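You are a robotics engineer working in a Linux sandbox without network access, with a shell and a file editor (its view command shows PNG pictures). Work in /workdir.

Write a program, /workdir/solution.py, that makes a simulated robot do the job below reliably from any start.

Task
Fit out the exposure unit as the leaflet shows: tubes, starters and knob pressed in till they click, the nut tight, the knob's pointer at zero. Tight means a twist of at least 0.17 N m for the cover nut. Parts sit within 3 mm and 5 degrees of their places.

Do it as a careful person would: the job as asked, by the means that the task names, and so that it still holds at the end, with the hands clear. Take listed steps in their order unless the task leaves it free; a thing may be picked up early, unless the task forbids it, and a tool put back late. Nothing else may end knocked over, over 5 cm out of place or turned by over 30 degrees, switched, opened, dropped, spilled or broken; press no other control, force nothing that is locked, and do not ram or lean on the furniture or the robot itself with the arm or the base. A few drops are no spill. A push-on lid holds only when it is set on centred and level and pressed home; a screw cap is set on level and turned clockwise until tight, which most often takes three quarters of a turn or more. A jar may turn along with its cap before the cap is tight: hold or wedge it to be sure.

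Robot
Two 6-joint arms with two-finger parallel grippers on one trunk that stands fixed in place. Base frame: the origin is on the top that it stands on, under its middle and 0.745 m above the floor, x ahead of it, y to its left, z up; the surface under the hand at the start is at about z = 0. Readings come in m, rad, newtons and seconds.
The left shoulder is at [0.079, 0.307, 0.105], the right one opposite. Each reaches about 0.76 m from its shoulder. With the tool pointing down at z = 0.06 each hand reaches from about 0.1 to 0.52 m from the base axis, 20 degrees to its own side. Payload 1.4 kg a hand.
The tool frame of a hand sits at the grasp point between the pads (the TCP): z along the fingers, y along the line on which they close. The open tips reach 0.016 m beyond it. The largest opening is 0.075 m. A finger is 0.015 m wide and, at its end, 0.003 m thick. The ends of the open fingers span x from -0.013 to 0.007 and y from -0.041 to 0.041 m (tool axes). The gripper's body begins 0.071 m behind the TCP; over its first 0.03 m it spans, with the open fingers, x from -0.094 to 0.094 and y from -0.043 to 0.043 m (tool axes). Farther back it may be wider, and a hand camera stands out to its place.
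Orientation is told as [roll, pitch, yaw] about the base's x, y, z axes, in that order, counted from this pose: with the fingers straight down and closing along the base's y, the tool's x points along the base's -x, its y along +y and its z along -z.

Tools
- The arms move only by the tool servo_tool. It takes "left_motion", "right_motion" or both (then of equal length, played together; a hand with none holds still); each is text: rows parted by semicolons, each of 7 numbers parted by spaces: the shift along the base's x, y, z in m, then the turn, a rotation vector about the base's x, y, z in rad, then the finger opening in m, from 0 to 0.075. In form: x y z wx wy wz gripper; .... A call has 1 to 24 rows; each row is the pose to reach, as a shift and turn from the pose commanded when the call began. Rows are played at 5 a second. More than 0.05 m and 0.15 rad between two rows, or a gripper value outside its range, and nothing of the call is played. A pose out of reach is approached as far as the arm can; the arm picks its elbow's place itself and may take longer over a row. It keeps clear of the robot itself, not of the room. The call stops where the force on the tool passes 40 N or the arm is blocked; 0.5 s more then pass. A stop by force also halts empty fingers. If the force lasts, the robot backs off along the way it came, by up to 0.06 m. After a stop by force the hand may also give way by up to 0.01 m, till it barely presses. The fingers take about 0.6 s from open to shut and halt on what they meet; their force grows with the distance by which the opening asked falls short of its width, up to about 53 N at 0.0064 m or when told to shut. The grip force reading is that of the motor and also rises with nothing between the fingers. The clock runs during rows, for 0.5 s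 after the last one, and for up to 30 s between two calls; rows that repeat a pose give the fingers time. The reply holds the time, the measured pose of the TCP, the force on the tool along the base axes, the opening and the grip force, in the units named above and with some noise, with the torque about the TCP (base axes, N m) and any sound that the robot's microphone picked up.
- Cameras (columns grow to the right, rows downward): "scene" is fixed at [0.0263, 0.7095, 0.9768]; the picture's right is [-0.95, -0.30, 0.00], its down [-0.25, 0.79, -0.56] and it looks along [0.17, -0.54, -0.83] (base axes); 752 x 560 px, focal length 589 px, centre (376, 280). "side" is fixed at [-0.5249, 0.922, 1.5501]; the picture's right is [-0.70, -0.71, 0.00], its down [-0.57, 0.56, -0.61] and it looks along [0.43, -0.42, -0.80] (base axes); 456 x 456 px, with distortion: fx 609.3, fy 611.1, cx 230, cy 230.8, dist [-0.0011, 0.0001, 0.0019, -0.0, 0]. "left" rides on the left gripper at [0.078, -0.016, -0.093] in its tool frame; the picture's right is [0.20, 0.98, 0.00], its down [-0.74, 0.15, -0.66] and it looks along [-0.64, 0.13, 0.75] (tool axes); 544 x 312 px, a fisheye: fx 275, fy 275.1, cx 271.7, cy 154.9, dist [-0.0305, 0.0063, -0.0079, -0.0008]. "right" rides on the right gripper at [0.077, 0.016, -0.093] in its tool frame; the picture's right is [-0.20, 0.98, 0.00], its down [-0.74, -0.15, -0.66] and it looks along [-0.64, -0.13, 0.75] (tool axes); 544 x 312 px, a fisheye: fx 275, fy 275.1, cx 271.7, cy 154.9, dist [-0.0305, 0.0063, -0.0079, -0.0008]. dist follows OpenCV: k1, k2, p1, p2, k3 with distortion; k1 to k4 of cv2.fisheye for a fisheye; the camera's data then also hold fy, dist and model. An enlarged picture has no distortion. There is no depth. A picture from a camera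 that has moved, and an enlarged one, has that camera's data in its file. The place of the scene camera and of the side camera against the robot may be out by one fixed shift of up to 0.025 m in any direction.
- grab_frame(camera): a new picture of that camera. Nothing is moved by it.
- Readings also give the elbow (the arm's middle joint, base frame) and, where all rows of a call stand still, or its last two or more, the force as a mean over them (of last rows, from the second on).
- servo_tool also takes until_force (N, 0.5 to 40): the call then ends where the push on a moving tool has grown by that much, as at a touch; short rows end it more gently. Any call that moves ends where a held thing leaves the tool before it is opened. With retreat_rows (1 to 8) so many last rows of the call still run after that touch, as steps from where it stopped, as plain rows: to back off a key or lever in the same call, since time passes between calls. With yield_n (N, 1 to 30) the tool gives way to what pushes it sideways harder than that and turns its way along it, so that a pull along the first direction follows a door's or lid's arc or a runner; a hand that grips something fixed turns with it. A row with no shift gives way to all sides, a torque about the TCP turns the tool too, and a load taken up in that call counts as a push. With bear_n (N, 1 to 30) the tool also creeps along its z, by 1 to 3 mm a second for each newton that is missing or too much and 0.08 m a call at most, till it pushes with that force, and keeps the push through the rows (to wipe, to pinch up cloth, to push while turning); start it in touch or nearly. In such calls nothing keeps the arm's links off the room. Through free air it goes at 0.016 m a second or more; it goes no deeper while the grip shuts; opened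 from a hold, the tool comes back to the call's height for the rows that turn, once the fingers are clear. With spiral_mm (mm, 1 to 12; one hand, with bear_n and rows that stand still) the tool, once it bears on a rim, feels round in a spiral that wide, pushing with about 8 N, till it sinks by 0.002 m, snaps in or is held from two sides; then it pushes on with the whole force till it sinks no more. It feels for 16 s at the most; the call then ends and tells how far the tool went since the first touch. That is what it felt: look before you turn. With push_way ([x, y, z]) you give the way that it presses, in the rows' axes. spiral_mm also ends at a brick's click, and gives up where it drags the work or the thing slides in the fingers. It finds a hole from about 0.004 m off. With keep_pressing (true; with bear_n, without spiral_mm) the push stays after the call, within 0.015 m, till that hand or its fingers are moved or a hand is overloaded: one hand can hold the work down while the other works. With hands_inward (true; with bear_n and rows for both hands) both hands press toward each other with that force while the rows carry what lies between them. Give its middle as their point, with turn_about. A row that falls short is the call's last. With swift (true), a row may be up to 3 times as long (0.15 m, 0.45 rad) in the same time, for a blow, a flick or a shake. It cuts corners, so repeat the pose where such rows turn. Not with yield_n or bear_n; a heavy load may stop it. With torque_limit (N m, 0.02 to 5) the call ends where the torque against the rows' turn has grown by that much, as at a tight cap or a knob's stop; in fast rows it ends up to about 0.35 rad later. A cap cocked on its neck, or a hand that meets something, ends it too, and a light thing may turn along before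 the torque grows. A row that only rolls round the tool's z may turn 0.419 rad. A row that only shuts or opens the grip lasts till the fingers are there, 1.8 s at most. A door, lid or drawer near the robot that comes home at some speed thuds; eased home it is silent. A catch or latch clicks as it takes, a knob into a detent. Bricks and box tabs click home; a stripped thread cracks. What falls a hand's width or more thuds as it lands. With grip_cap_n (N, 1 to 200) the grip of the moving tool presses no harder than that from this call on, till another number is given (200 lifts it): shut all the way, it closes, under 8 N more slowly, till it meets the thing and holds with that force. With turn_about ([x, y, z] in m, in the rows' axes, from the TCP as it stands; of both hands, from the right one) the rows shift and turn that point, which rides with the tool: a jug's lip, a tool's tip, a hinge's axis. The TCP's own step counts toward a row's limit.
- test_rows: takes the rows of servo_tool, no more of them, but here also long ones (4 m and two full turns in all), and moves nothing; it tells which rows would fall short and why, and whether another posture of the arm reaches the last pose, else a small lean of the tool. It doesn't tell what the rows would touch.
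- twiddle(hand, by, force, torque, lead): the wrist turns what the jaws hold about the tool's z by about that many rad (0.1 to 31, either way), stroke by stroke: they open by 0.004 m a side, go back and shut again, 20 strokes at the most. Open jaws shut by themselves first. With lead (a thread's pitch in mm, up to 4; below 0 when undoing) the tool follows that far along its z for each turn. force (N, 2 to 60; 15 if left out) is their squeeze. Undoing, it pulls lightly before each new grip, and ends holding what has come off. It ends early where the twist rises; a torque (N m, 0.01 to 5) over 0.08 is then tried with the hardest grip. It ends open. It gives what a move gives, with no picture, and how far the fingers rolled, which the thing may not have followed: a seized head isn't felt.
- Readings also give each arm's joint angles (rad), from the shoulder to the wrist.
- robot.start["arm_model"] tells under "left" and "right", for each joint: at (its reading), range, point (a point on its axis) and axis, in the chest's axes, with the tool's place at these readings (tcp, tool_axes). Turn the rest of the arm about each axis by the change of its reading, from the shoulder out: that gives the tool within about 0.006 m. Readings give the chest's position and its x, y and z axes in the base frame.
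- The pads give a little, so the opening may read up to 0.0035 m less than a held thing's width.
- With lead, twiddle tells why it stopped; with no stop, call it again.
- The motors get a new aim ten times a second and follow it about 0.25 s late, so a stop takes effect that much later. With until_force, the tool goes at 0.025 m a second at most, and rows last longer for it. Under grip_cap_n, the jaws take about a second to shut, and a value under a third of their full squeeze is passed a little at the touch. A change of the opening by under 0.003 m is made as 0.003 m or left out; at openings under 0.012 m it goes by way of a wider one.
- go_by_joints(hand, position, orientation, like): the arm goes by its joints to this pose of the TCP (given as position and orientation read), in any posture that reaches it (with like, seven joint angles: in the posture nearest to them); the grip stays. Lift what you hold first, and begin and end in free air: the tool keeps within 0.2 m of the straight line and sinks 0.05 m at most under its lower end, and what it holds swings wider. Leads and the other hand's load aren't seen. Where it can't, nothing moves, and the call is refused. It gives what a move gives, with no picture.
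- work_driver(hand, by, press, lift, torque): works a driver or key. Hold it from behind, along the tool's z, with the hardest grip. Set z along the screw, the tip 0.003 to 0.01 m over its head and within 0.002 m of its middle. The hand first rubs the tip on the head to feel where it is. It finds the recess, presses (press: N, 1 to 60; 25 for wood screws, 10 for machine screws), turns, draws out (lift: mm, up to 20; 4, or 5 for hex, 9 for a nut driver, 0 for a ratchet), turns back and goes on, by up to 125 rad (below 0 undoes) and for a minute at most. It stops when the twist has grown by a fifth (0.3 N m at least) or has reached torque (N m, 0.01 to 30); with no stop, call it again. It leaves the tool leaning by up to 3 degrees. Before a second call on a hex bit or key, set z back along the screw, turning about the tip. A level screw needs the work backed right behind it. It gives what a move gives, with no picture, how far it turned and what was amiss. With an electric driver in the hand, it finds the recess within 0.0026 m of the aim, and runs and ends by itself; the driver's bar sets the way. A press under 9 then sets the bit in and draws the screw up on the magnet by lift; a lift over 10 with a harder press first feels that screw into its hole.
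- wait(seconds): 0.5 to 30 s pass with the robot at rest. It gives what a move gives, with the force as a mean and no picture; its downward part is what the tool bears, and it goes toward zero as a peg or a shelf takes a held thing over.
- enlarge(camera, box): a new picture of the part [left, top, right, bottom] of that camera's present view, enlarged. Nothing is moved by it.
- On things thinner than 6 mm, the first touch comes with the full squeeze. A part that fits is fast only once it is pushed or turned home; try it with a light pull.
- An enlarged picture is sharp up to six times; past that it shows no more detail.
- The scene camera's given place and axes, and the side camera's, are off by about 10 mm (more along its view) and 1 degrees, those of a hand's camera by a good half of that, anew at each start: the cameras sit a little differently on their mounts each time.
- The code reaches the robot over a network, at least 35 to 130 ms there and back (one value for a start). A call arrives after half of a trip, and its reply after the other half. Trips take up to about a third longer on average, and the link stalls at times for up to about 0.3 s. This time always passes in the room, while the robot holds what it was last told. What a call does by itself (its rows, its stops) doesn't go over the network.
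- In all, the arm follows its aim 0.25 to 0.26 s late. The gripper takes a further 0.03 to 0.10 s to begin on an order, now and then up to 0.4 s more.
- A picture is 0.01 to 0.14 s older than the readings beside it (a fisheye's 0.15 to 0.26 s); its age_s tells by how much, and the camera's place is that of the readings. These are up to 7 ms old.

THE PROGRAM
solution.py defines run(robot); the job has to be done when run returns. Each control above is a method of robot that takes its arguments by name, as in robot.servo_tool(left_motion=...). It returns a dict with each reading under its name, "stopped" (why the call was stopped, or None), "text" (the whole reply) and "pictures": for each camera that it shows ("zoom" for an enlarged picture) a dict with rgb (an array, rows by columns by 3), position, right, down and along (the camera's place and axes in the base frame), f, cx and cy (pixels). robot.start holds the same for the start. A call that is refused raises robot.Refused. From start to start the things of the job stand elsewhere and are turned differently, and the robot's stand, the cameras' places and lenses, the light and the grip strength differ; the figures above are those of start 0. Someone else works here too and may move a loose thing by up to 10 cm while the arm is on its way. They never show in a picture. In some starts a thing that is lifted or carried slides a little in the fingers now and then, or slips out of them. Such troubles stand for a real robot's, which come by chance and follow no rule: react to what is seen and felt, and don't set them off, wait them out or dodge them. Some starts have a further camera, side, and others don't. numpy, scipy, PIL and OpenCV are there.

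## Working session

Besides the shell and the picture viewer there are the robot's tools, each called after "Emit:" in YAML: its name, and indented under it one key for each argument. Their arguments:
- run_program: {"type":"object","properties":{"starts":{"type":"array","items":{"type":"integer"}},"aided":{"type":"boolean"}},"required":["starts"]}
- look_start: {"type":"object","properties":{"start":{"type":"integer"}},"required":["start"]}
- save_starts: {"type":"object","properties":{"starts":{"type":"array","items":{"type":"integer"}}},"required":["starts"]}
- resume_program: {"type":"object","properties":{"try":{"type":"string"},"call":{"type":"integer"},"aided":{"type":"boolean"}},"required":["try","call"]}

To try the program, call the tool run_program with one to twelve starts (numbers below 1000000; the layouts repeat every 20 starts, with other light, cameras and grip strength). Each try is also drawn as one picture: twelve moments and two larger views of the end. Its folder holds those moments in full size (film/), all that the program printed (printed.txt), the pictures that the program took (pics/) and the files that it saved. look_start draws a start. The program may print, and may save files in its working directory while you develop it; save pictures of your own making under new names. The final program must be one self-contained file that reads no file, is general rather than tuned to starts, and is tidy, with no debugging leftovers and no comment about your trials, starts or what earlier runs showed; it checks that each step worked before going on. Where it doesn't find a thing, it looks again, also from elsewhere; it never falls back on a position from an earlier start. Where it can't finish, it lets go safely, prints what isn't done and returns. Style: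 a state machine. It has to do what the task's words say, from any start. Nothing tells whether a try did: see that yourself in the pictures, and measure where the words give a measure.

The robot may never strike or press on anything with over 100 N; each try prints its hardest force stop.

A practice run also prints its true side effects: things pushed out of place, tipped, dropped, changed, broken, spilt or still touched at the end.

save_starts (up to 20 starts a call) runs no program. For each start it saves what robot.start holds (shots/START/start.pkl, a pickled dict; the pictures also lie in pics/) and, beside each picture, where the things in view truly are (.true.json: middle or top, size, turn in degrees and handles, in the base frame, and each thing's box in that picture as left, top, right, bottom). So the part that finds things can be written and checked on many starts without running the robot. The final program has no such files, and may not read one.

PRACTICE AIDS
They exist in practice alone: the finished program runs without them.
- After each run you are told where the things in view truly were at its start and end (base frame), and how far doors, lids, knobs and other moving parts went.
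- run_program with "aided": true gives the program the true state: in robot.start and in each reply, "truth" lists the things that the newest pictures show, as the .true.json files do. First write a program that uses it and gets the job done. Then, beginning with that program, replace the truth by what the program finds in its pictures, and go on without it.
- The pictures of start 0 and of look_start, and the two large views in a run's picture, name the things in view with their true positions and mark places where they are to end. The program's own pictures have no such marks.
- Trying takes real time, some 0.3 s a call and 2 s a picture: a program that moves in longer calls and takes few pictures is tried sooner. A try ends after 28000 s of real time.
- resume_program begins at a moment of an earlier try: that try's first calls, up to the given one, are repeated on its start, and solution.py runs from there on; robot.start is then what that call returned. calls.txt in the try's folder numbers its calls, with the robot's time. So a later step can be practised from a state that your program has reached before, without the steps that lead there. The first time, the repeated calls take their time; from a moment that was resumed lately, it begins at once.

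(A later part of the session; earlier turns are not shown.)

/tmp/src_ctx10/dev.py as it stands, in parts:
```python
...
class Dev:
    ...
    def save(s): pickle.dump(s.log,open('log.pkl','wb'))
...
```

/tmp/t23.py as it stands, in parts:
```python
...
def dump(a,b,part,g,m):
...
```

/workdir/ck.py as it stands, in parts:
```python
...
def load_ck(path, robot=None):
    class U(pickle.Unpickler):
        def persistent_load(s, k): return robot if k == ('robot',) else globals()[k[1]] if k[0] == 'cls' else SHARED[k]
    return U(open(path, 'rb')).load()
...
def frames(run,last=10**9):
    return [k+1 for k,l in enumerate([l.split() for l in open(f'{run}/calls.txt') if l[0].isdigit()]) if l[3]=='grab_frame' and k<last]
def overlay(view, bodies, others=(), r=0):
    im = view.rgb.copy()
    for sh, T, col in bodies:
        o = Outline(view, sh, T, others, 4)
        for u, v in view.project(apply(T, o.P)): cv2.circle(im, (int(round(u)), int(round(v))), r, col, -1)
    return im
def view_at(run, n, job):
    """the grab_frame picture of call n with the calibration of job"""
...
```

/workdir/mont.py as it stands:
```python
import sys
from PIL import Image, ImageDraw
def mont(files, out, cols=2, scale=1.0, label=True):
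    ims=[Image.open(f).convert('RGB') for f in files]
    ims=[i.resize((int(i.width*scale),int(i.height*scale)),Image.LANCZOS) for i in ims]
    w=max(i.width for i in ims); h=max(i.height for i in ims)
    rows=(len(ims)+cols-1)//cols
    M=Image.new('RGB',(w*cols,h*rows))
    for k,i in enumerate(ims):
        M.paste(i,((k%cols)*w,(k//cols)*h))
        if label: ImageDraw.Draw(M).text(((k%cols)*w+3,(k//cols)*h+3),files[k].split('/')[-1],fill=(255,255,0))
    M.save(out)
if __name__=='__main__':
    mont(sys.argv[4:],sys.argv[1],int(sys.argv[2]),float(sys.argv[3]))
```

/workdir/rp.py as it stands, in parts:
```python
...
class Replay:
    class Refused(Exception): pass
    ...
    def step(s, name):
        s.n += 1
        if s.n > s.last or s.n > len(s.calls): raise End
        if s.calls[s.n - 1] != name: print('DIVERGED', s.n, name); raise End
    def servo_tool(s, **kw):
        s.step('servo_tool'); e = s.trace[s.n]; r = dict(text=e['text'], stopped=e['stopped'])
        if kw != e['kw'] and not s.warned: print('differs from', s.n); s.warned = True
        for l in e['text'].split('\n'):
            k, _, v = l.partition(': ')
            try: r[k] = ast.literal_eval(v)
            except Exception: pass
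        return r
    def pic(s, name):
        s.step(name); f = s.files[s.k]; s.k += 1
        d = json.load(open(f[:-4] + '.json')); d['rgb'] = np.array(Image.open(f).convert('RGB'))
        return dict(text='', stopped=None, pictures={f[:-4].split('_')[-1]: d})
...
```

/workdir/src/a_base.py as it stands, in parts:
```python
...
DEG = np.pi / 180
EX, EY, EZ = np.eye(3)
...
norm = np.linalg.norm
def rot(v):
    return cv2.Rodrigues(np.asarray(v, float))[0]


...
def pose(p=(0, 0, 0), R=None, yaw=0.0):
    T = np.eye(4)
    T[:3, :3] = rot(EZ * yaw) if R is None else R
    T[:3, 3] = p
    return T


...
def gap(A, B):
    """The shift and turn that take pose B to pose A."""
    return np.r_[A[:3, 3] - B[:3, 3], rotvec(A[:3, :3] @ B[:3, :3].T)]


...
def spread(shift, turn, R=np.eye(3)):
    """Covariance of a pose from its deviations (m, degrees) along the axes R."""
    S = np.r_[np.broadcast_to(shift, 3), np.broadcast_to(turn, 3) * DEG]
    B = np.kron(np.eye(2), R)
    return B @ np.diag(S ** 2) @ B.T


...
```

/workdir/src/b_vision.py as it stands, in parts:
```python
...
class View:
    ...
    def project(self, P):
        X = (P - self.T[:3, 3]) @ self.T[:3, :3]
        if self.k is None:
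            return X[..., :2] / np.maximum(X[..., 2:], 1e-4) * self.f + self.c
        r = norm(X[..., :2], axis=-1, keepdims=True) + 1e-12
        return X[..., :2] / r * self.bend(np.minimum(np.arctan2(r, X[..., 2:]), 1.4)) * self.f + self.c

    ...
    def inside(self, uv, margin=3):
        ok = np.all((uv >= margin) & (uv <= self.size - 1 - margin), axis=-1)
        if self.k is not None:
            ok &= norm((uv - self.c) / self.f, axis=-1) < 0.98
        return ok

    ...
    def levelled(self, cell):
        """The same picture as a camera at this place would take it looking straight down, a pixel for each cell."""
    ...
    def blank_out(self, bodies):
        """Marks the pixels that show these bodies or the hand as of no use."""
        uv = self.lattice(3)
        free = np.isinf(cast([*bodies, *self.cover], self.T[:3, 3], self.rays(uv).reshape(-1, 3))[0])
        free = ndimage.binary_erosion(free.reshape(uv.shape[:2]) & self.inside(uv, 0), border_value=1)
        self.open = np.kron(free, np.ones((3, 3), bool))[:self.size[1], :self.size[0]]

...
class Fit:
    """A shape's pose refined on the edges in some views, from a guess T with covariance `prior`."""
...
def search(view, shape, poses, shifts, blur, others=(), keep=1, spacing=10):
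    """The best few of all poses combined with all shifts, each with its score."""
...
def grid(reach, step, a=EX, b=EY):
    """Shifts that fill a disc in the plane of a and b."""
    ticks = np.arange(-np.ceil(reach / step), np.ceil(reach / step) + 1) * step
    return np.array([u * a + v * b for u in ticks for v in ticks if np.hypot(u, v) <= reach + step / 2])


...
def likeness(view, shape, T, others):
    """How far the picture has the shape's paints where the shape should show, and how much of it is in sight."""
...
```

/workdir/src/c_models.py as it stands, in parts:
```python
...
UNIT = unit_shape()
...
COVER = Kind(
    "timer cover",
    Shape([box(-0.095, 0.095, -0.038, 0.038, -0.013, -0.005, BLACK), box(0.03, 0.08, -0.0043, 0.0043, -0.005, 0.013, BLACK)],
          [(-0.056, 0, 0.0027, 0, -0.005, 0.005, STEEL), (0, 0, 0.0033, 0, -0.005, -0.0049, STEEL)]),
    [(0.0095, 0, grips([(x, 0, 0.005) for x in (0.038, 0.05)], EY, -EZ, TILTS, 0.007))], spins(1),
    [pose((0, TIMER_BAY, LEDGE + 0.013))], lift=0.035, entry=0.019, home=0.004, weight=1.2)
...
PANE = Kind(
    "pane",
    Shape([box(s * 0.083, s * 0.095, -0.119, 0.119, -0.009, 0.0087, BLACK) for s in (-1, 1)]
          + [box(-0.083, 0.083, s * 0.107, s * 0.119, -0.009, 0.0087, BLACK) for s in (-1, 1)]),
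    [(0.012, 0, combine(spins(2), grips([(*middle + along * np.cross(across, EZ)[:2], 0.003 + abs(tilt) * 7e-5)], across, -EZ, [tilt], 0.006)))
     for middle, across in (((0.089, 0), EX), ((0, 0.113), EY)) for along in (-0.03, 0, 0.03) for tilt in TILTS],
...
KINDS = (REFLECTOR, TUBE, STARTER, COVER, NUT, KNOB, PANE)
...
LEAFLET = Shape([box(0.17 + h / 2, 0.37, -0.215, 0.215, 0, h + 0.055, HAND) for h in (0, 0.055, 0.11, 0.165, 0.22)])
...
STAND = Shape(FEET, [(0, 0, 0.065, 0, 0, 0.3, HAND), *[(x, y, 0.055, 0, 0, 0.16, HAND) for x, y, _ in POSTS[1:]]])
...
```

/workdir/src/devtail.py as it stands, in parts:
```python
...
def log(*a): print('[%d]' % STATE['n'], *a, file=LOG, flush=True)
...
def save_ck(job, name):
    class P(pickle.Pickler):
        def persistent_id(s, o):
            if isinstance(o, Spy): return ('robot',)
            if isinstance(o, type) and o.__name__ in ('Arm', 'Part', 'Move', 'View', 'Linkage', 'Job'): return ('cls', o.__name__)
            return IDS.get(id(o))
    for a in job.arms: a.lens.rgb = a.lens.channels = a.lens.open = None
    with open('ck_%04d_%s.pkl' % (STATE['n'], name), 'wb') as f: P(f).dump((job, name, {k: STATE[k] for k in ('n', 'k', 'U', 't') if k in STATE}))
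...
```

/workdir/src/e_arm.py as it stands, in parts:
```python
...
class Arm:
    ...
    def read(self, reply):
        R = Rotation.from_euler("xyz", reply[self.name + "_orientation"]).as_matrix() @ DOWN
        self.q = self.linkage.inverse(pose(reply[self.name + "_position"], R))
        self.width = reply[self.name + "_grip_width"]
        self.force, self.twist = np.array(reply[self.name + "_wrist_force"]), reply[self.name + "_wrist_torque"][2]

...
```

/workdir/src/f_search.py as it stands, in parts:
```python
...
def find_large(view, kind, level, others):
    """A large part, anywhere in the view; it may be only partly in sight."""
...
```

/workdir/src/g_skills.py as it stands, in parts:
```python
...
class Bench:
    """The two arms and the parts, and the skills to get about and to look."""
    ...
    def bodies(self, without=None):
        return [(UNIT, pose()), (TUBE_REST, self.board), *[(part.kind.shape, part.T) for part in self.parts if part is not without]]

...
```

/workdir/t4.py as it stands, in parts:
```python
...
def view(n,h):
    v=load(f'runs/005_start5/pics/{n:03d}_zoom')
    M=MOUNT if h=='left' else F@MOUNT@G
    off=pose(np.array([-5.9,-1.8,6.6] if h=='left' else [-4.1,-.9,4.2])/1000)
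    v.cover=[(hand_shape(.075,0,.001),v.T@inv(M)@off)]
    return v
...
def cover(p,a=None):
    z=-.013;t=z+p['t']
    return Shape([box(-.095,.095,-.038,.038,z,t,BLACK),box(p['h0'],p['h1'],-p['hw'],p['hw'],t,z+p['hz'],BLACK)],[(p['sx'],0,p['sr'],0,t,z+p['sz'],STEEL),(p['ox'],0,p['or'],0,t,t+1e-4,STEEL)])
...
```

```bash
cd /workdir; sed -n '598,640p' runs/019_start12/log.txt | cut -c1-200; grep -n "NOTE knob" runs/019_start12/log.txt; echo; sed -n '250,268p' runs/019_start2/log.txt | cut -c1-200;  grep -n "NOTE starter" runs/019_start2/log.txt; sed -n '684,700p' runs/019_start5/log.txt | cut -c1-200
```

```text
[621]   TEXT test_rows {} None ["right hand would fall short: row 10, 11 (row 10: the arm would meet the robot's body; short by 0.013 m and 0.035 rad; no clear posture reaches the last pose from here;
[623]   TEXT test_rows {} None ["right hand would fall short: row 10, 11 (row 10: the arm would meet the robot's body; short by 0.013 m and 0.035 rad; no clear posture reaches the last pose from here;
[625]   TEXT test_rows {} None ['every row is in reach']
[625] STATE fetch t 1463 cpu 222 knob right cost 22.7 (-192.4 -422.8 9.0) -> (-90.1 -403.2 9.0) grip (-2.6 -4.6 10.5) z [ 0.2073 -0.4877 -0.848 ]
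[628]   fingers right (0.075,) width 0.0744 0.0 moved (-0.3 -0.0 -0.5)(0.1 0.1 0.1)
[629]   fit f0629_158_knob sup 0.52 n 14 moved (0.7 -0.4 0.1)(-0.6 1.1 -0.0) pri (10.9 10.8 2.3) post (0.5 0.2 2.3)
[630]   fingers right (np.float64(0.041999999999999996),) width 0.0416 0.1 moved (0.5 -0.5 -0.8)(-0.1 -0.2 -0.0)
[631] TROUBLE Trouble('the knob is not where it was')
[631] STATE recover t 1473 cpu 223
[633]   fingers right (np.float64(0.041999999999999996),) width 0.0416 0.0 moved (0.0 0.0 0.0)(0.0 0.0 0.0)
[634] STATE take_bearings t 1478 cpu 223
[636]  LOOK (0.0 0.0 30.0) left
[637]   fit f0637_159_unit sup 0.62 n 573 moved (-0.7 -0.5 -0.2)(0.0 0.1 -0.0) pri (2.8 2.6 0.8) post (0.4 0.3 0.4)
[637] STATE survey t 1485 cpu 223
[638]  LOOK (-192.4 -422.8 10.0) left
[640]  NOTE knob (-191.1 -421.2 9.0) up 1.00 sup 0.79 shown 1.00 truth-est (0.1 -1.8 -0.0) yaw -9.0 tilt 0
[640] STATE choose t 1491 cpu 225
[644]   TEXT test_rows {} None ["right hand would fall short: row 10, 11 (row 10: the arm would meet the robot's body; short by 0.022 m and 0.07 rad; no clear posture reaches the last pose from here; 
[646]   TEXT test_rows {} None ["right hand would fall short: row 10, 11 (row 10: the arm would meet the robot's body; short by 0.022 m and 0.07 rad; no clear posture reaches the last pose from here; 
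[648]   TEXT test_rows {} None ["right hand would fall short: row 10, 11 (row 10: the arm would meet the robot's body; short by 0.012 m and 0.035 rad; no clear posture reaches the last pose from here;
[650]   TEXT test_rows {} None ["right hand would fall short: row 10, 11 (row 10: the arm would meet the robot's body; short by 0.012 m and 0.035 rad; no clear posture reaches the last pose from here;
[652]   TEXT test_rows {} None ['every row is in reach']
[652] STATE fetch t 1510 cpu 228 knob right cost 23.5 (-191.1 -421.2 9.0) -> (-91.0 -383.9 9.0) grip (-2.6 -4.6 10.5) z [ 0.207   0.4878 -0.848 ]
[655]   fingers right (0.075,) width 0.0744 0.0 moved (0.0 0.2 -0.1)(-0.0 -0.0 -0.0)
[656]   fit f0656_160_knob sup 0.48 n 14 moved (-0.3 -1.9 -0.1)(-0.6 1.0 -0.0) pri (10.9 10.8 2.3) post (0.5 0.2 2.3)
[657]   fingers right (np.float64(0.041999999999999996),) width 0.0416 0.0 moved (-0.4 0.3 -0.3)(0.1 0.0 0.0)
[658] TROUBLE Trouble('the knob is not where it was')
[658] STATE recover t 1520 cpu 229
[660]   fingers right (np.float64(0.041999999999999996),) width 0.0416 0.1 moved (0.0 0.0 0.0)(0.0 0.0 0.0)
[661] STATE take_bearings t 1525 cpu 229
[663]  LOOK (0.0 0.0 30.0) left
[664]   fit f0664_161_unit sup 0.64 n 563 moved (0.2 0.5 -0.1)(0.0 0.0 0.2) pri (1.4 1.0 0.7) post (0.3 0.3 0.4)
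[664] STATE survey t 1532 cpu 229
[666]  LOOK (-191.1 -421.2 10.0) left
[668]  NOTE knob (-190.9 -420.1 9.0) up 1.00 sup 0.76 shown 1.00 truth-est (-0.1 -2.9 -0.0) yaw -9.0 tilt 0
[668] STATE choose t 1541 cpu 230
[672]   TEXT test_rows {} None ["right hand would fall short: row 10, 11 (row 10: the arm would meet the robot's body; short by 0.025 m and 0.087 rad; no clear posture reaches the last pose from here;
[674]   TEXT test_rows {} None ["right hand would fall short: row 10, 11 (row 10: the arm would meet the robot's body; short by 0.025 m and 0.087 rad; no clear posture reaches the last pose from here;
[676]   TEXT test_rows {} None ["right hand would fall short: row 10, 11 (row 10: the arm would meet the robot's body; short by 0.015 m and 0.052 rad; no clear posture reaches the last pose from here;
[678]   TEXT test_rows {} None ['every row is in reach']
[678] STATE fetch t 1560 cpu 233 knob right cost 22.9 (-190.9 -420.1 9.0) -> (-39.8 -403.7 9.0) grip (-2.6 -4.6 10.5) z [ 0.121  -0.5159 -0.848 ]
[681]   fingers right (0.075,) width 0.0744 0.0 moved (0.1 -0.3 -0.3)(0.1 -0.1 0.1)
[682]   fit f0682_162_knob sup 0.62 n 19 moved (-0.5 -3.1 0.0)(-0.3 0.6 0.0) pri (10.9 10.8 2.3) post (0.4 0.1 2.2)
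25:[34]  NOTE knob (-192.4 -422.8 9.0) up 1.00 sup 0.81 shown 1.00 truth-est (1.4 -0.2 -0.0) yaw -9.0 tilt 0
613:[640]  NOTE knob (-191.1 -421.2 9.0) up 1.00 sup 0.79 shown 1.00 truth-est (0.1 -1.8 -0.0) yaw -9.0 tilt 0
632:[668]  NOTE knob (-190.9 -420.1 9.0) up 1.00 sup 0.76 shown 1.00 truth-est (-0.1 -2.9 -0.0) yaw -9.0 tilt 0

[256]   fit f0256_074_tube sup 0.82 n 90 moved (-0.2 0.0 0.5)(-2.0 -0.0 -0.8) pri (3.0 3.0 3.0) post (0.8 3.0 1.9)
[256]   SITS True tube truth-est (0.0 0.0 0.3) yaw 90.0 tilt 8
[256] STATE choose t 653 cpu 179
[256] STATE fetch t 653 cpu 189 starter right cost 7.3 (-103.0 -320.0 10.6) -> (-146.8 -313.4 18.2) grip (-8.8 0.0 16.6) z [ 0.6953 -0.1843 -0.6947]
[260]   fingers right (0.075,) width 0.0748 0.0 moved (0.3 0.1 -0.1)(-0.2 -0.2 -0.1)
[261]   fit f0261_075_starter sup 0.11 n 164 moved (42.6 12.0 7.1)(-4.2 1.1 4.3) pri (12.2 11.2 3.0) post (1.0 1.1 0.8)
[261] TROUBLE Trouble('the starter is not where it was')
[261] STATE recover t 678 cpu 191
[261] STATE take_bearings t 678 cpu 191
[264]  LOOK (0.0 0.0 30.0) left
[265]   fit f0265_076_unit sup 0.64 n 612 moved (-0.3 1.1 -0.4)(0.1 0.1 0.1) pri (1.2 1.0 0.8) post (0.4 0.3 0.3)
[265] STATE survey t 690 cpu 192
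[267]  LOOK (-103.0 -320.0 10.0) left
[269]  NOTE starter (-33.7 -303.4 10.6) up -0.00 sup 0.83 shown 1.00 truth-est (-2.3 1.4 0.4) yaw -55.0 tilt 90
[269] STATE choose t 697 cpu 193
[269] STATE fetch t 697 cpu 204 starter right cost 8.6 (-110.2 -228.7 10.6) -> (-146.6 -332.1 18.2) grip (-8.8 0.0 16.6) z [-0.1058  0.7115 -0.6947]
[273]   fit f0273_077_starter sup 0.62 n 173 moved (0.9 0.6 0.5)(-1.0 0.3 -0.3) pri (11.7 11.2 3.0) post (0.2 0.3 0.2)
[274]   fingers right (np.float64(0.033),) width 0.0327 0.2 moved (-0.3 1.0 -1.4)(0.1 0.1 0.4)
[275]   slide right (1.9 -1.4 -28.0)(-0.9 0.3 -0.7) left (-1.0 1.1 0.0)(0.1 0.3 0.2) F [ 0.7 -0.4  1.9]
26:[35]  NOTE starter (-103.0 -320.0 10.6) up 0.00 sup 0.77 shown 1.00 truth-est (0.0 0.0 0.4) yaw -109.0 tilt 90
27:[36]  NOTE starter (-110.2 -228.7 10.6) up 0.00 sup 0.83 shown 1.00 truth-est (0.2 -0.3 0.4) yaw -108.0 tilt 90
28:[37]  NOTE starter (-58.8 -383.2 10.6) up 0.00 sup 0.73 shown 1.00 truth-est (-0.2 0.2 0.4) yaw -64.0 tilt 90
47:[66]  NOTE starter (-59.4 -563.1 1.7) up 0.00 sup 0.77 shown 1.00 truth-est (0.4 6.1 0.3) yaw -67.0 tilt 90
263:[269]  NOTE starter (-33.7 -303.4 10.6) up -0.00 sup 0.83 shown 1.00 truth-est (-2.3 1.4 0.4) yaw -55.0 tilt 90
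[744]   fit f0744_178_pane sup 0.69 n 198 moved (0.2 -1.0 1.6)(0.4 -0.3 0.1) pri (4.5 4.2 1.4) post (0.4 0.3 0.6)
[745]   fingers left (np.float64(0.024),) width 0.0239 0.1 moved (-0.3 -0.1 -0.3)(0.0 -0.0 0.0)
[746]   slide left (0.4 -1.2 -31.2)(0.6 -0.3 -0.2) left (0.8 -1.9 -1.8)(-0.3 0.0 0.2) F [4.5 3.4 0.2]
[747]   fit f0747_179_pane sup 0.70 n 205 moved (1.5 -0.4 0.0)(-0.0 -0.1 -0.2) pri (2.4 1.9 1.1) post (0.4 0.3 0.5)
[748]   slide left (1.9 -2.2 -21.8)(-0.3 -0.1 -0.0) left (3.1 -1.0 -0.2)(0.3 -0.7 -0.3) F [-0.4  2.5  7.2]
[752]   home left (3.2 -1.0 -0.2)(0.3 -0.7 -0.3) -> (1.9 -1.1 0.1)(-0.9 -1.1 -0.5) in 4
[753]   fingers left (0, 200) width 0.0118 55.6 moved (10.3 -3.1 0.3)(0.9 -1.9 -1.2)
[754]   TEXT servo_tool {} stopped in row 7 (left hand): the held thing left the tool; the commanded pose is now the measured one ['stopped in row 7 (left hand): the held thing left the tool; the comm
[754]   slide left (0.0 0.0 45.0)(0.0 0.0 0.0) left (-12.8 -2.9 -20.4)(-2.2 4.2 1.1) F [-0.9 -0.8 -1.1]
[754] TROUBLE Trouble('the left arm was stopped: stopped in row 7 (left hand): the held thing left the tool; the commanded pose is now the measured one')
[754] STATE recover t 1779 cpu 297
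[756]   fingers left (0.012,) width 0.0122 0.1 moved (0.1 -0.2 0.1)(-0.0 0.0 -0.0)
[757] STATE take_bearings t 1784 cpu 297
[759]   fingers left (0.075,) width 0.0749 0.0 moved (-1.2 0.2 0.3)(0.1 -0.2 -0.1)
[759]  LOOK (0.0 0.0 30.0) left
[760]   fit f0760_180_unit sup 0.72 n 593 moved (-0.2 0.7 0.1)(0.1 0.0 -0.0) pri (1.2 1.0 0.6) post (0.3 0.3 0.3)
[760] STATE survey t 1790 cpu 298
```

```bash
cd /workdir; sed -n 640,660p runs/019_start12/log.txt | cut -c1-180; python3 mont.py /tmp/m.png 3 0.8 runs/019_start12/f0{629,656,682}*knob* runs/019_start17/f0430* runs/019_start17/f0555* runs/019_start17/f0558*; grep -n "grab_frame" runs/019_start17/calls.txt | sed -n 1,3p
```

```text
[682]   fit f0682_162_knob sup 0.62 n 19 moved (-0.5 -3.1 0.0)(-0.3 0.6 0.0) pri (10.9 10.8 2.3) post (0.4 0.1 2.2)
[683]   fingers right (np.float64(0.041999999999999996),) width 0.0416 0.1 moved (-0.3 -0.2 -0.0)(0.1 -0.0 -0.2)
[684]   slide right (-39.2 22.7 -25.3)(4.8 8.6 -0.1) left (0.1 1.6 0.3)(-0.0 -0.3 0.2) F [-0.3  0.2  1.3]
[685]   fit f0685_163_knob sup 0.71 n 100 moved (0.0 -0.2 -0.7)(-0.0 -0.3 -4.1) pri (2.2 1.8 1.0) post (0.1 0.1 0.2)
[686]   slide right (-27.2 18.3 -16.3)(3.6 4.7 -3.9) left (-0.2 -0.5 0.2)(0.0 0.1 0.2) F [0.3 0.8 0.7]
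[686]   home right (-0.2 -0.5 0.2)(0.0 0.1 0.2) -> (-0.2 -0.5 0.2)(0.0 0.1 0.2) in 0
[687]   fingers right (0, 200) width 0.0280 54.0 moved (-0.2 -0.4 -0.0)(0.0 0.1 -0.4)
[688]   slide right (60.6 -38.9 36.0)(-7.8 -12.1 -0.0) left (0.2 -0.0 0.6)(0.1 0.6 -0.2) F [ 0.   0.6 -1.4]
[689]   fit f0689_164_knob sup 0.60 n 70 moved (0.1 -0.1 0.1)(0.1 -0.1 -1.7) pri (0.8 0.7 1.0) post (0.1 0.1 0.2)
[689]   HOLD  grip (0.1 0.2 -0.2)(-0.2 -0.2 1.7) truth-est (-0.7 -0.2 0.9) yaw -9.0 tilt 16
[689] STATE shift t 1579 cpu 236
[692]   fit f0692_165_knob sup 0.64 n 71 moved (-0.0 0.1 0.1)(-0.3 -0.3 -1.5) pri (0.4 1.0 1.0) post (0.1 0.1 0.2)
[693]   slide right (-1.1 0.9 -24.5)(0.3 -0.1 0.1) left (0.2 -0.7 0.4)(0.1 -0.2 0.2) F [ 0.5 -0.8  1. ]
[694]   GROPE  F [-0.9  0.7  3.4]
[696]   fingers right (0.04,) width 0.0400 0.2 moved (-0.0 0.3 -0.0)(0.0 0.0 0.0)
[697] STATE choose t 1600 cpu 237
[697] STATE fetch t 1600 cpu 237 knob right cost 0.3 (-39.2 -406.4 9.0) -> (-56.0 -122.0 64.0) grip (-0.0 -2.8 11.6) z [ 0.      0.2756 -0.9613]
[701]   fingers right (0.075,) width 0.0752 0.0 moved (-0.2 -0.0 -0.4)(-0.0 0.0 -0.0)
[702]   fit f0702_166_knob sup 0.61 n 137 moved (0.3 0.1 -1.2)(0.7 0.3 4.2) pri (4.2 4.1 0.8) post (0.1 0.2 0.3)
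[703]   fingers right (np.float64(0.041999999999999996),) width 0.0420 0.1 moved (-0.5 0.2 -0.0)(0.1 0.1 -0.2)
[704]   slide right (0.9 1.4 -30.1)(0.8 0.1 5.0) left (0.4 0.1 -0.4)(0.1 0.0 -0.3) F [0.3 0.  1.3]
6:6 12.3 s grab_frame
8:8 21.8 s grab_frame
11:11 30.9 s grab_frame
```

View /tmp/m.png

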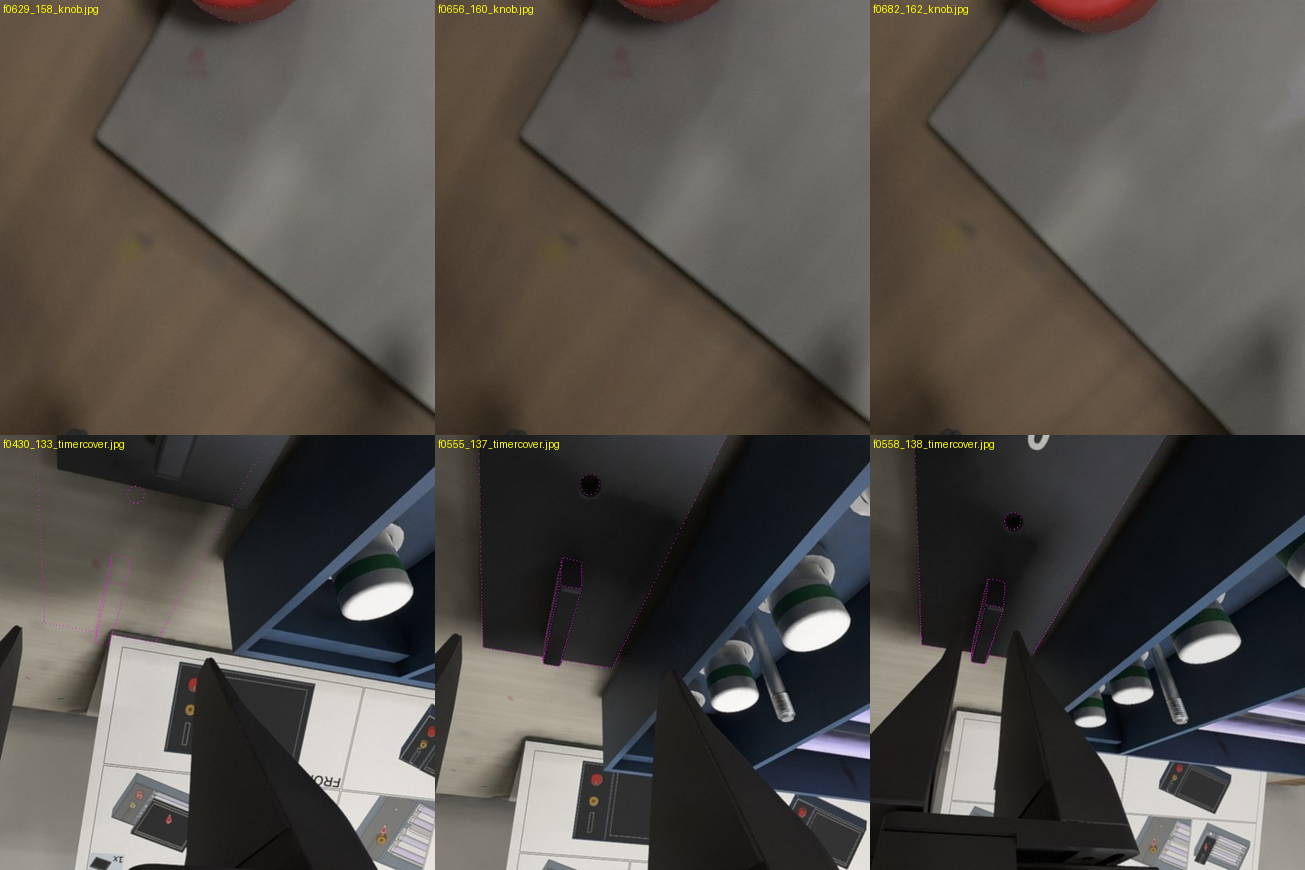

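```bash
cd /workdir; cat > /tmp/a2.py <<'EOF'
exec(open('/workdir/ck.py').read())
run='runs/019_start17'
job,_,_=load_ck(run+'/ck_0488_choose.pkl')
Tt=pose((-0.037,-0.213,0.013),yaw=2*DEG)
ims=[]
for n in [n for n in frames(run,553) if n>433]:
    a,v=view_at(run,n,job)
    uv=v.project(Tt[:3,3])
    if not v.inside(uv): continue
    f=Fit([v],COVER.shape,Tt,spread(0.008,(6,6,8)),job.bodies(),widths=(8,5,3,2,1.5,1))
    al,sh=likeness(v,COVER.shape,f.T,job.bodies())
    v.blank_out([(LEAFLET, job.board), (STAND, a.base), *[(p.kind.shape,p.T) for p in job.parts if p.seat is None],(UNIT,pose())])
    top=v.levelled(0.003)
    s=search(top,COVER.shape,[Tt],grid(0.01,0.003),1.5,spacing=5)
    g=find_large(v,COVER,0,job.bodies())
    print(n,a.name,'dist %.2f'%norm(v.T[:3,3]-Tt[:3,3]),'sup %.2f alike %.2f shown %.2f'%(f.support,al,sh),gap(f.T,Tt)[:3]*1000,'search %.2f'%s[0][0], g and (g.T[:3,3],g.support))
    if len(ims)<6:
        Image.fromarray(overlay(v,[(COVER.shape,f.T,(255,0,255))],job.bodies())).save('/tmp/o%d.png'%len(ims)); ims.append(n)
EOF
python3 /tmp/a2.py; python3 mont.py /tmp/m.png 2 1.2 /tmp/o[0-5].png
```

```text
435 left dist 0.26 sup 0.70 alike 0.98 shown 0.64 [-1.0799 -0.3527  0.3788] search 0.44 None
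437 left dist 0.27 sup 0.70 alike 0.97 shown 0.41 [-0.4002 -2.1177 -3.2282] search 0.37 None
441 right dist 0.28 sup 0.67 alike 0.99 shown 0.74 [ 1.766   1.7612 -3.4455] search 0.47 None
444 left dist 0.34 sup 0.80 alike 0.92 shown 0.49 [ 1.5462 -2.2091 -2.6436] search 0.38 None
446 left dist 0.25 sup 0.78 alike 0.99 shown 0.35 [-1.5359 -0.3866 -0.8926] search 0.40 None
495 left dist 0.29 sup 0.68 alike 0.91 shown 0.21 [-1.4265 -0.546  -1.1021] search 0.31 None
499 right dist 0.28 sup 0.66 alike 0.98 shown 0.74 [ 2.2195  1.31   -3.1541] search 0.46 None
501 right dist 0.24 sup 0.36 alike 0.97 shown 0.39 [ 1.5349 -6.4618 -1.0944] search 0.30 None
506 right dist 0.34 sup 0.86 alike 0.93 shown 0.59 [-0.7384 -0.0506  0.1232] search 0.46 (array([-0.0381, -0.2131,  0.0135]), 0.8594565527367926)
508 right dist 0.30 sup 0.64 alike 0.96 shown 1.00 [-0.5385 -0.767   1.4278] search 0.43 None
547 left dist 0.35 sup 0.78 alike 0.89 shown 0.51 [-1.3998  0.0085 -0.207 ] search 0.38 None
550 left dist 0.28 sup 0.61 alike 0.99 shown 0.57 [-6.5573  6.0824 18.304 ] search 0.38 (array([-0.0435, -0.2067,  0.032 ]), 0.6179265225443925)
552 left dist 0.30 sup 0.80 alike 0.93 shown 0.84 [ 0.3372 -1.2215 -1.1302] search 0.44 (array([-0.0372, -0.2138,  0.0128]), 0.6668377235158354)
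```

View /tmp/m.png

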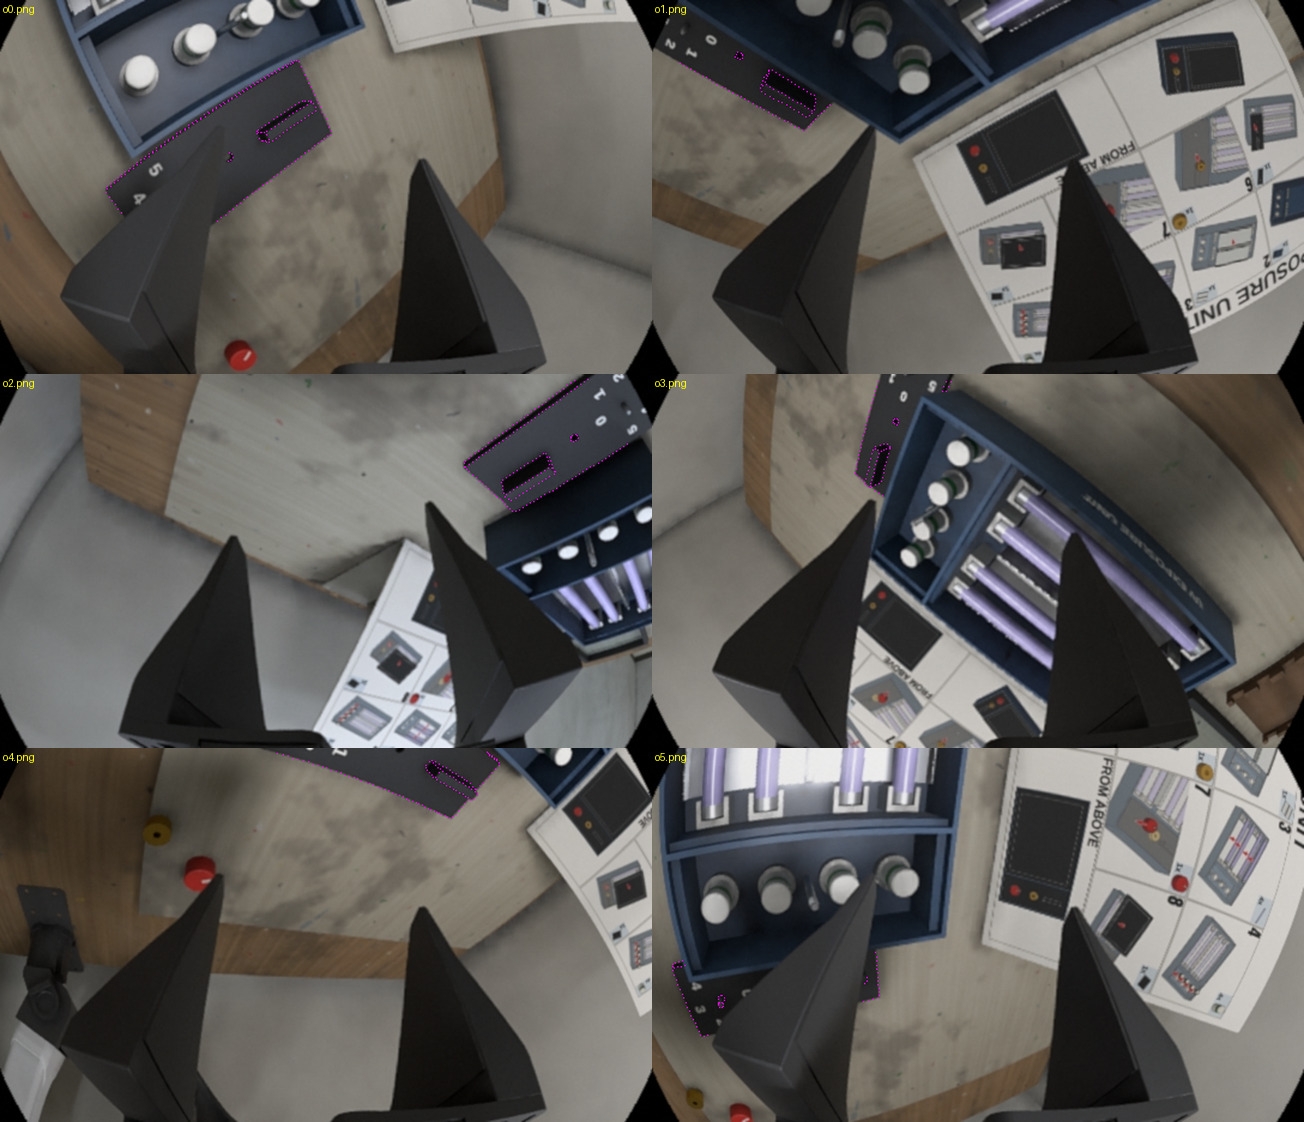

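```bash
cd /workdir; cp -r src /tmp/src_ctx11; cat > /tmp/a3.py <<'EOF'
exec(open('/workdir/ck.py').read())
run='runs/019_start0'
job,_,_=load_ck(run+'/ck_0739_choose.pkl')
Tt=pose((0.0,0.0265,0.055),rot(EX*-5*DEG))
ims=[]
for n in [n for n in frames(run,935) if n>673]:
    a,v=view_at(run,n,job)
    uv=v.project(Tt[:3,3])
    if not v.inside(uv): continue
    f=Fit([v],PANE.shape,Tt,spread(0.002,1),job.bodies(),widths=(3,2,1.5,1))
    al,sh=likeness(v,PANE.shape,f.T,job.bodies())
    if sh<0.6: continue
    Ts=PANE.seats[0]
    g=Fit([v],PANE.shape,Ts,spread(0.003,3),job.bodies(),widths=(5,3,2,1.5,1))
    print(n,a.name,'dist %.2f'%norm(v.T[:3,3]-Tt[:3,3]),'sup %.2f alike %.2f shown %.2f'%(f.support,al,sh),(gap(f.T,Tt)*[1000,1000,1000,57,57,57]).round(1),'| from seat: %.2f %.2f'%(g.support,likeness(v,PANE.shape,g.T,job.bodies())[0]),(gap(g.T,Tt)*[1000,1000,1000,57,57,57]).round(1))
    if len(ims)<6:
        Image.fromarray(overlay(v,[(PANE.shape,f.T,(255,0,255))],job.bodies())).save('/tmp/o%d.png'%len(ims)); ims.append(n)
EOF
python3 /tmp/a3.py; python3 mont.py /tmp/m.png 2 1.2 /tmp/o[0-5].png
```

```text
674 left dist 0.22 sup 0.63 alike 0.87 shown 0.68 [-0.6 -0.4  0.2  0.  -0.2 -0.1] | from seat: 0.41 0.65 [ 0.6 15.1  0.   4.1 -3.  -0.1]
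678 left dist 0.28 sup 0.54 alike 0.81 shown 0.64 [-0.6 -0.5  0.2 -0.2  0.4 -0.4] | from seat: 0.51 0.57 [ 2.5 14.4 -1.5  5.4 -3.8  0.6]
681 left dist 0.28 sup 0.60 alike 0.80 shown 0.68 [-0.5  0.2 -0.2  0.   0.3 -0.3] | from seat: 0.57 0.67 [-1.6 10.7  2.   2.2  0.4  0.3]
686 left dist 0.26 sup 0.56 alike 0.83 shown 0.71 [-0.1 -0.4  0.3  0.1  0.   0. ] | from seat: 0.45 0.51 [-0.  12.9 -2.4  8.1  0.3 -0.1]
691 right dist 0.27 sup 0.53 alike 0.73 shown 0.80 [-1.3 -0.6 -0.3  0.1  0.1 -0.1] | from seat: 0.55 0.54 [-0.7 14.4 -1.9  2.  -0.2  0.6]
693 right dist 0.38 sup 0.71 alike 0.67 shown 0.89 [-0.4 -0.6 -1.8 -0.2 -0.1 -0.1] | from seat: 0.61 0.60 [ 0.4 11.4 -6.2  2.4  0.9  0.9]
742 left dist 0.24 sup 0.49 alike 0.83 shown 0.69 [-1.3 -0.2 -0.2 -0.1  0.4 -0.3] | from seat: 0.45 0.57 [-0.  15.7 -1.4  6.2 -1.5  1.7]
746 left dist 0.26 sup 0.59 alike 0.83 shown 0.71 [-0.8 -0.3 -0.2 -0.1  0.3 -0.2] | from seat: 0.47 0.50 [ 2.  14.7 -3.   7.6 -2.5  2.7]
749 right dist 0.39 sup 0.71 alike 0.68 shown 0.85 [-0.7  0.2  0.8  1.   0.3  0. ] | from seat: 0.63 0.68 [ 0.7 12.9 -5.3  2.   0.6  0.4]
813 right dist 0.37 sup 0.69 alike 0.66 shown 0.88 [-0.5 -0.5 -1.  -0.   0.1 -0.2] | from seat: 0.54 0.55 [-1.7  9.6 -5.   2.8 -1.3 -1.4]
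816 left dist 0.27 sup 0.65 alike 0.80 shown 0.60 [-0.8  0.3 -0.2  0.1 -0.1  0. ] | from seat: 0.56 0.69 [-0.8 13.  -1.1  0.8  0.3 -0. ]
862 left dist 0.24 sup 0.49 alike 0.82 shown 0.67 [-0.8  0.5 -0.1  0.   0.4 -0.2] | from seat: 0.46 0.54 [ 0.6 16.4 -1.3  6.4 -1.6  1.8]
864 left dist 0.28 sup 0.63 alike 0.79 shown 0.79 [-0.9  0.2 -0.2 -0.3  0.1 -0.3] | from seat: 0.50 0.50 [ 0.1 16.6 -1.8  7.7 -0.4  3.8]
867 right dist 0.26 sup 0.51 alike 0.77 shown 0.82 [-0.7 -0.2 -0.2  0.2  0.   0. ] | from seat: 0.52 0.52 [-2.3 18.7  2.3  1.6  1.6  0.6]
869 right dist 0.39 sup 0.69 alike 0.67 shown 0.86 [-0.9  0.4  1.   1.   0.2  0.1] | from seat: 0.62 0.66 [ 0.6 10.1 -3.5  1.7  0.   0.3]
875 left dist 0.27 sup 0.63 alike 0.78 shown 0.81 [-0.7  0.5 -0.3  0.   0.2 -0.2] | from seat: 0.53 0.59 [ 0.4 15.7 -3.8  5.5  0.5  2.5]
922 right dist 0.27 sup 0.58 alike 0.73 shown 0.93 [ 0.7 -0.6 -0.6 -0.2 -0.3 -0.3] | from seat: 0.35 0.60 [ 0.5 11.6 -0.7  0.4 -0.1 -0.1]
923 right dist 0.27 sup 0.58 alike 0.71 shown 0.93 [ 0.7 -0.6 -0.7 -0.2 -0.3 -0.3] | from seat: 0.35 0.60 [ 0.5 11.5 -0.8  0.4 -0.1 -0.2]
925 right dist 0.27 sup 0.58 alike 0.74 shown 0.93 [ 0.8 -1.  -0.6 -0.2 -0.3 -0.3] | from seat: 0.36 0.60 [ 0.6 11.2 -0.8  0.3 -0.1 -0.1]
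926 right dist 0.27 sup 0.58 alike 0.74 shown 0.93 [ 0.8 -1.  -0.6 -0.2 -0.3 -0.3] | from seat: 0.35 0.60 [ 0.6 11.2 -0.7  0.4 -0.1 -0.1]
928 right dist 0.27 sup 0.60 alike 0.80 shown 0.92 [-0.8  0.2 -0.2 -0.1 -0.2 -0.2] | from seat: 0.37 0.61 [-1.3 12.4  0.1  0.7  0.2  0.1]
929 right dist 0.27 sup 0.61 alike 0.77 shown 0.92 [-0.8  0.2 -0.2 -0.1 -0.2 -0.2] | from seat: 0.38 0.60 [-1.4 12.4  0.2  0.7  0.2  0. ]
931 right dist 0.27 sup 0.60 alike 0.73 shown 0.88 [ 0.   0.1  0.1 -0.1 -0.2 -0.2] | from seat: 0.36 0.60 [-0.5 12.3  0.5  0.8  0.1  0.1]
932 right dist 0.27 sup 0.60 alike 0.74 shown 0.88 [-0.   0.1  0.1 -0.1 -0.2 -0.2] | from seat: 0.37 0.59 [-0.5 12.3  0.5  0.7  0.1  0.1]
935 left dist 0.24 sup 0.53 alike 0.85 shown 0.63 [-1.1  0.4 -0.1 -0.1  0.5 -0.2] | from seat: 0.47 0.58 [-2.3 13.3  3.   3.2  0.9  0.6]
```

View /tmp/m.png

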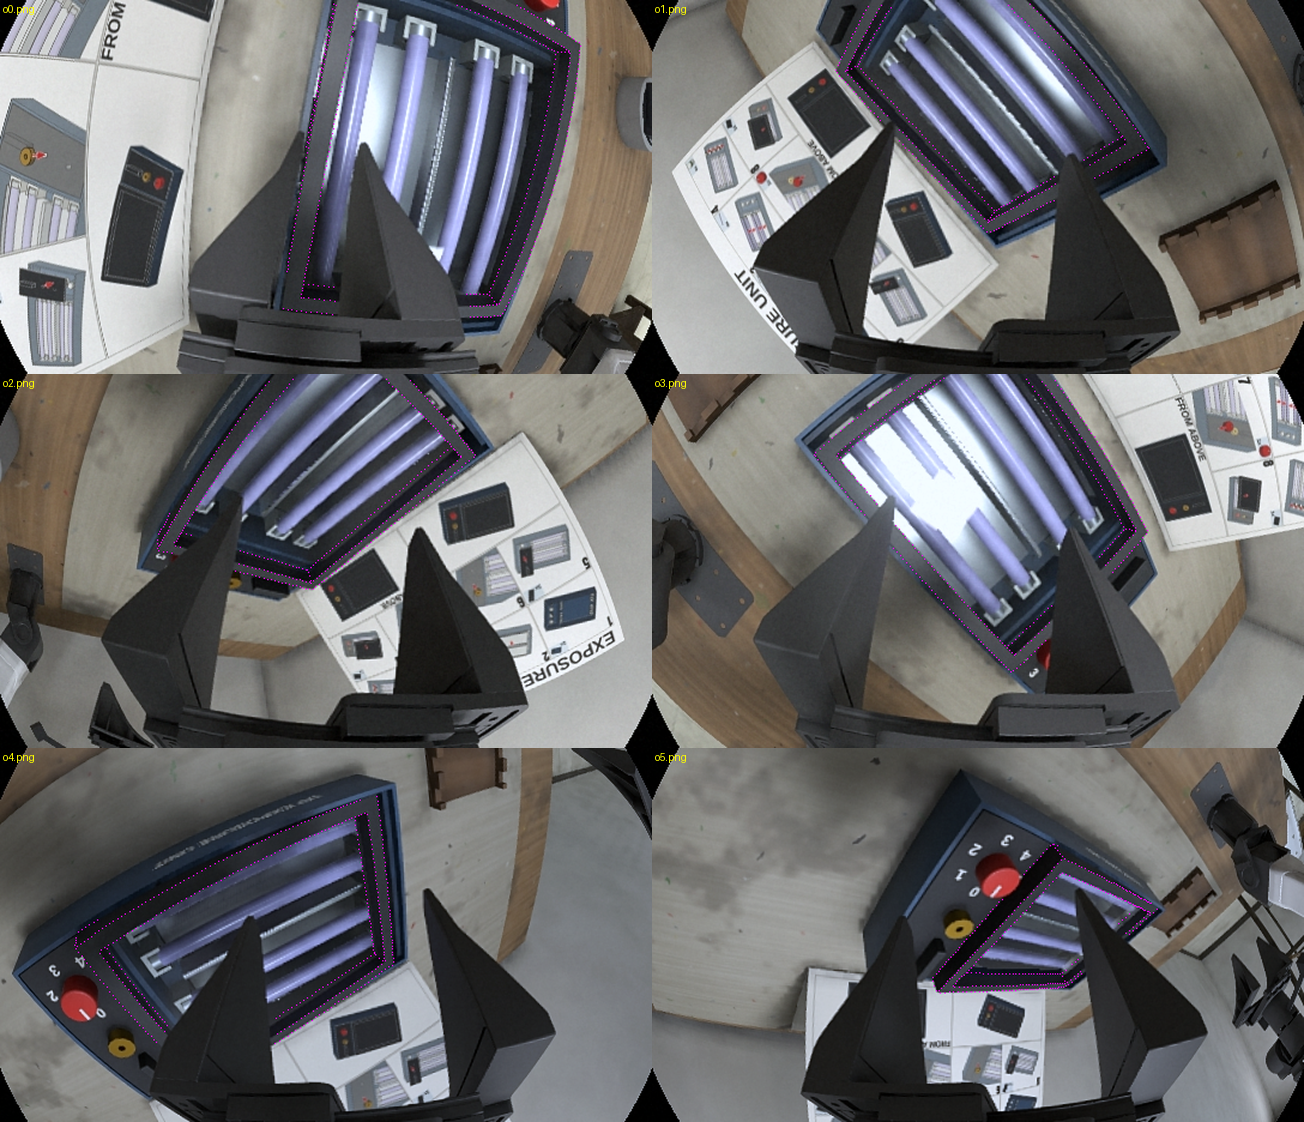

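```bash
cd /workdir; python3 - <<'EOF'
s=open('rp.py').read()
s=s.replace("    def pic(s, name):","""    def test_rows(s, **kw):
        s.step('test_rows'); l = [l for l in open(s.run + '/log.txt') if l.startswith('[%d]   TEXT test_rows' % s.n)]
        return dict(text=l[0], stopped=None)
    def pic(s, name):""")
s=s.replace("        s.step('servo_tool'); e = s.trace[s.n];","        s.step('servo_tool')\n        if s.n not in s.trace: raise s.Refused('refused')\n        e = s.trace[s.n];")
open('rp.py','w').write(s)
EOF
cat > /tmp/h2.py <<'EOF'
def raw(v): return dict(rgb=v.rgb, blown=v.blown, T=v.T, f=v.f, c=v.c, k=v.k)
_sh = Bench.see_held
def see_held(self, arm, view):
    save_ck(self, 'held'); r0 = raw(view); r = _sh(self, arm, view)
    pickle.dump(dict(view=r0, arm=arm.name, seen=r, grip=arm.grip, T=arm.tool @ arm.grip), open('v_%04d_held.pkl' % STATE['n'], 'wb')); return r
Bench.see_held = see_held
_see = Bench.see
def see(self, arm, view, shape, T, cov, others, *a, **k):
    kind = next((x for x in KINDS if x.shape is shape), None)
    if kind: save_ck(self, 'part'); r0 = raw(view)
    r = _see(self, arm, view, shape, T, cov, others, *a, **k)
    if kind: pickle.dump(dict(view=r0, arm=arm.name, kind=kind.name, T0=T, cov=cov, T=r), open('v_%04d_part.pkl' % STATE['n'], 'wb'))
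    return r
Bench.see = see
_fs = find_small
def find_small(view, kind, place, level, others):
    r = _fs(view, kind, place, level, others); j = STATE['job']; save_ck(j, 'small')
    pickle.dump(dict(view=raw(view), cover=view.cover[0][1], kind=kind.name, place=place, level=level, T=r and r.T, sup=r and r.support), open('v_%04d_small.pkl' % STATE['n'], 'wb')); return r
locate = _locate
EOF
rm -rf /tmp/rp/*; (for s in 18 0 1 2 3 5 8 10 11 12 13 17; do OMP_NUM_THREADS=1 python3 rp.py runs/019_start$s /tmp/h2.py > /tmp/rp_$s.out 2>&1; done; echo done > /tmp/rp_done) > /dev/null 2>&1 &
sleep 1; cat ed.py; df -h /tmp /workdir | cat
```

```text
def sub(f,a,b):
    f='/workdir/src/'+f; s=open(f).read(); assert s.count(a)==1,(f,s.count(a),a); open(f,'w').write(s.replace(a,b))
def between(f,a,b,new):
    f='/workdir/src/'+f; s=open(f).read(); i=s.index(a); j=s.index(b,i) if b else len(s); open(f,'w').write(s[:i]+new+s[j:])
Filesystem      Size  Used Avail Use% Mounted on
/dev/vda        252G  5.4G   76G   7% /
/dev/vda        252G  5.4G   76G   7% /
```

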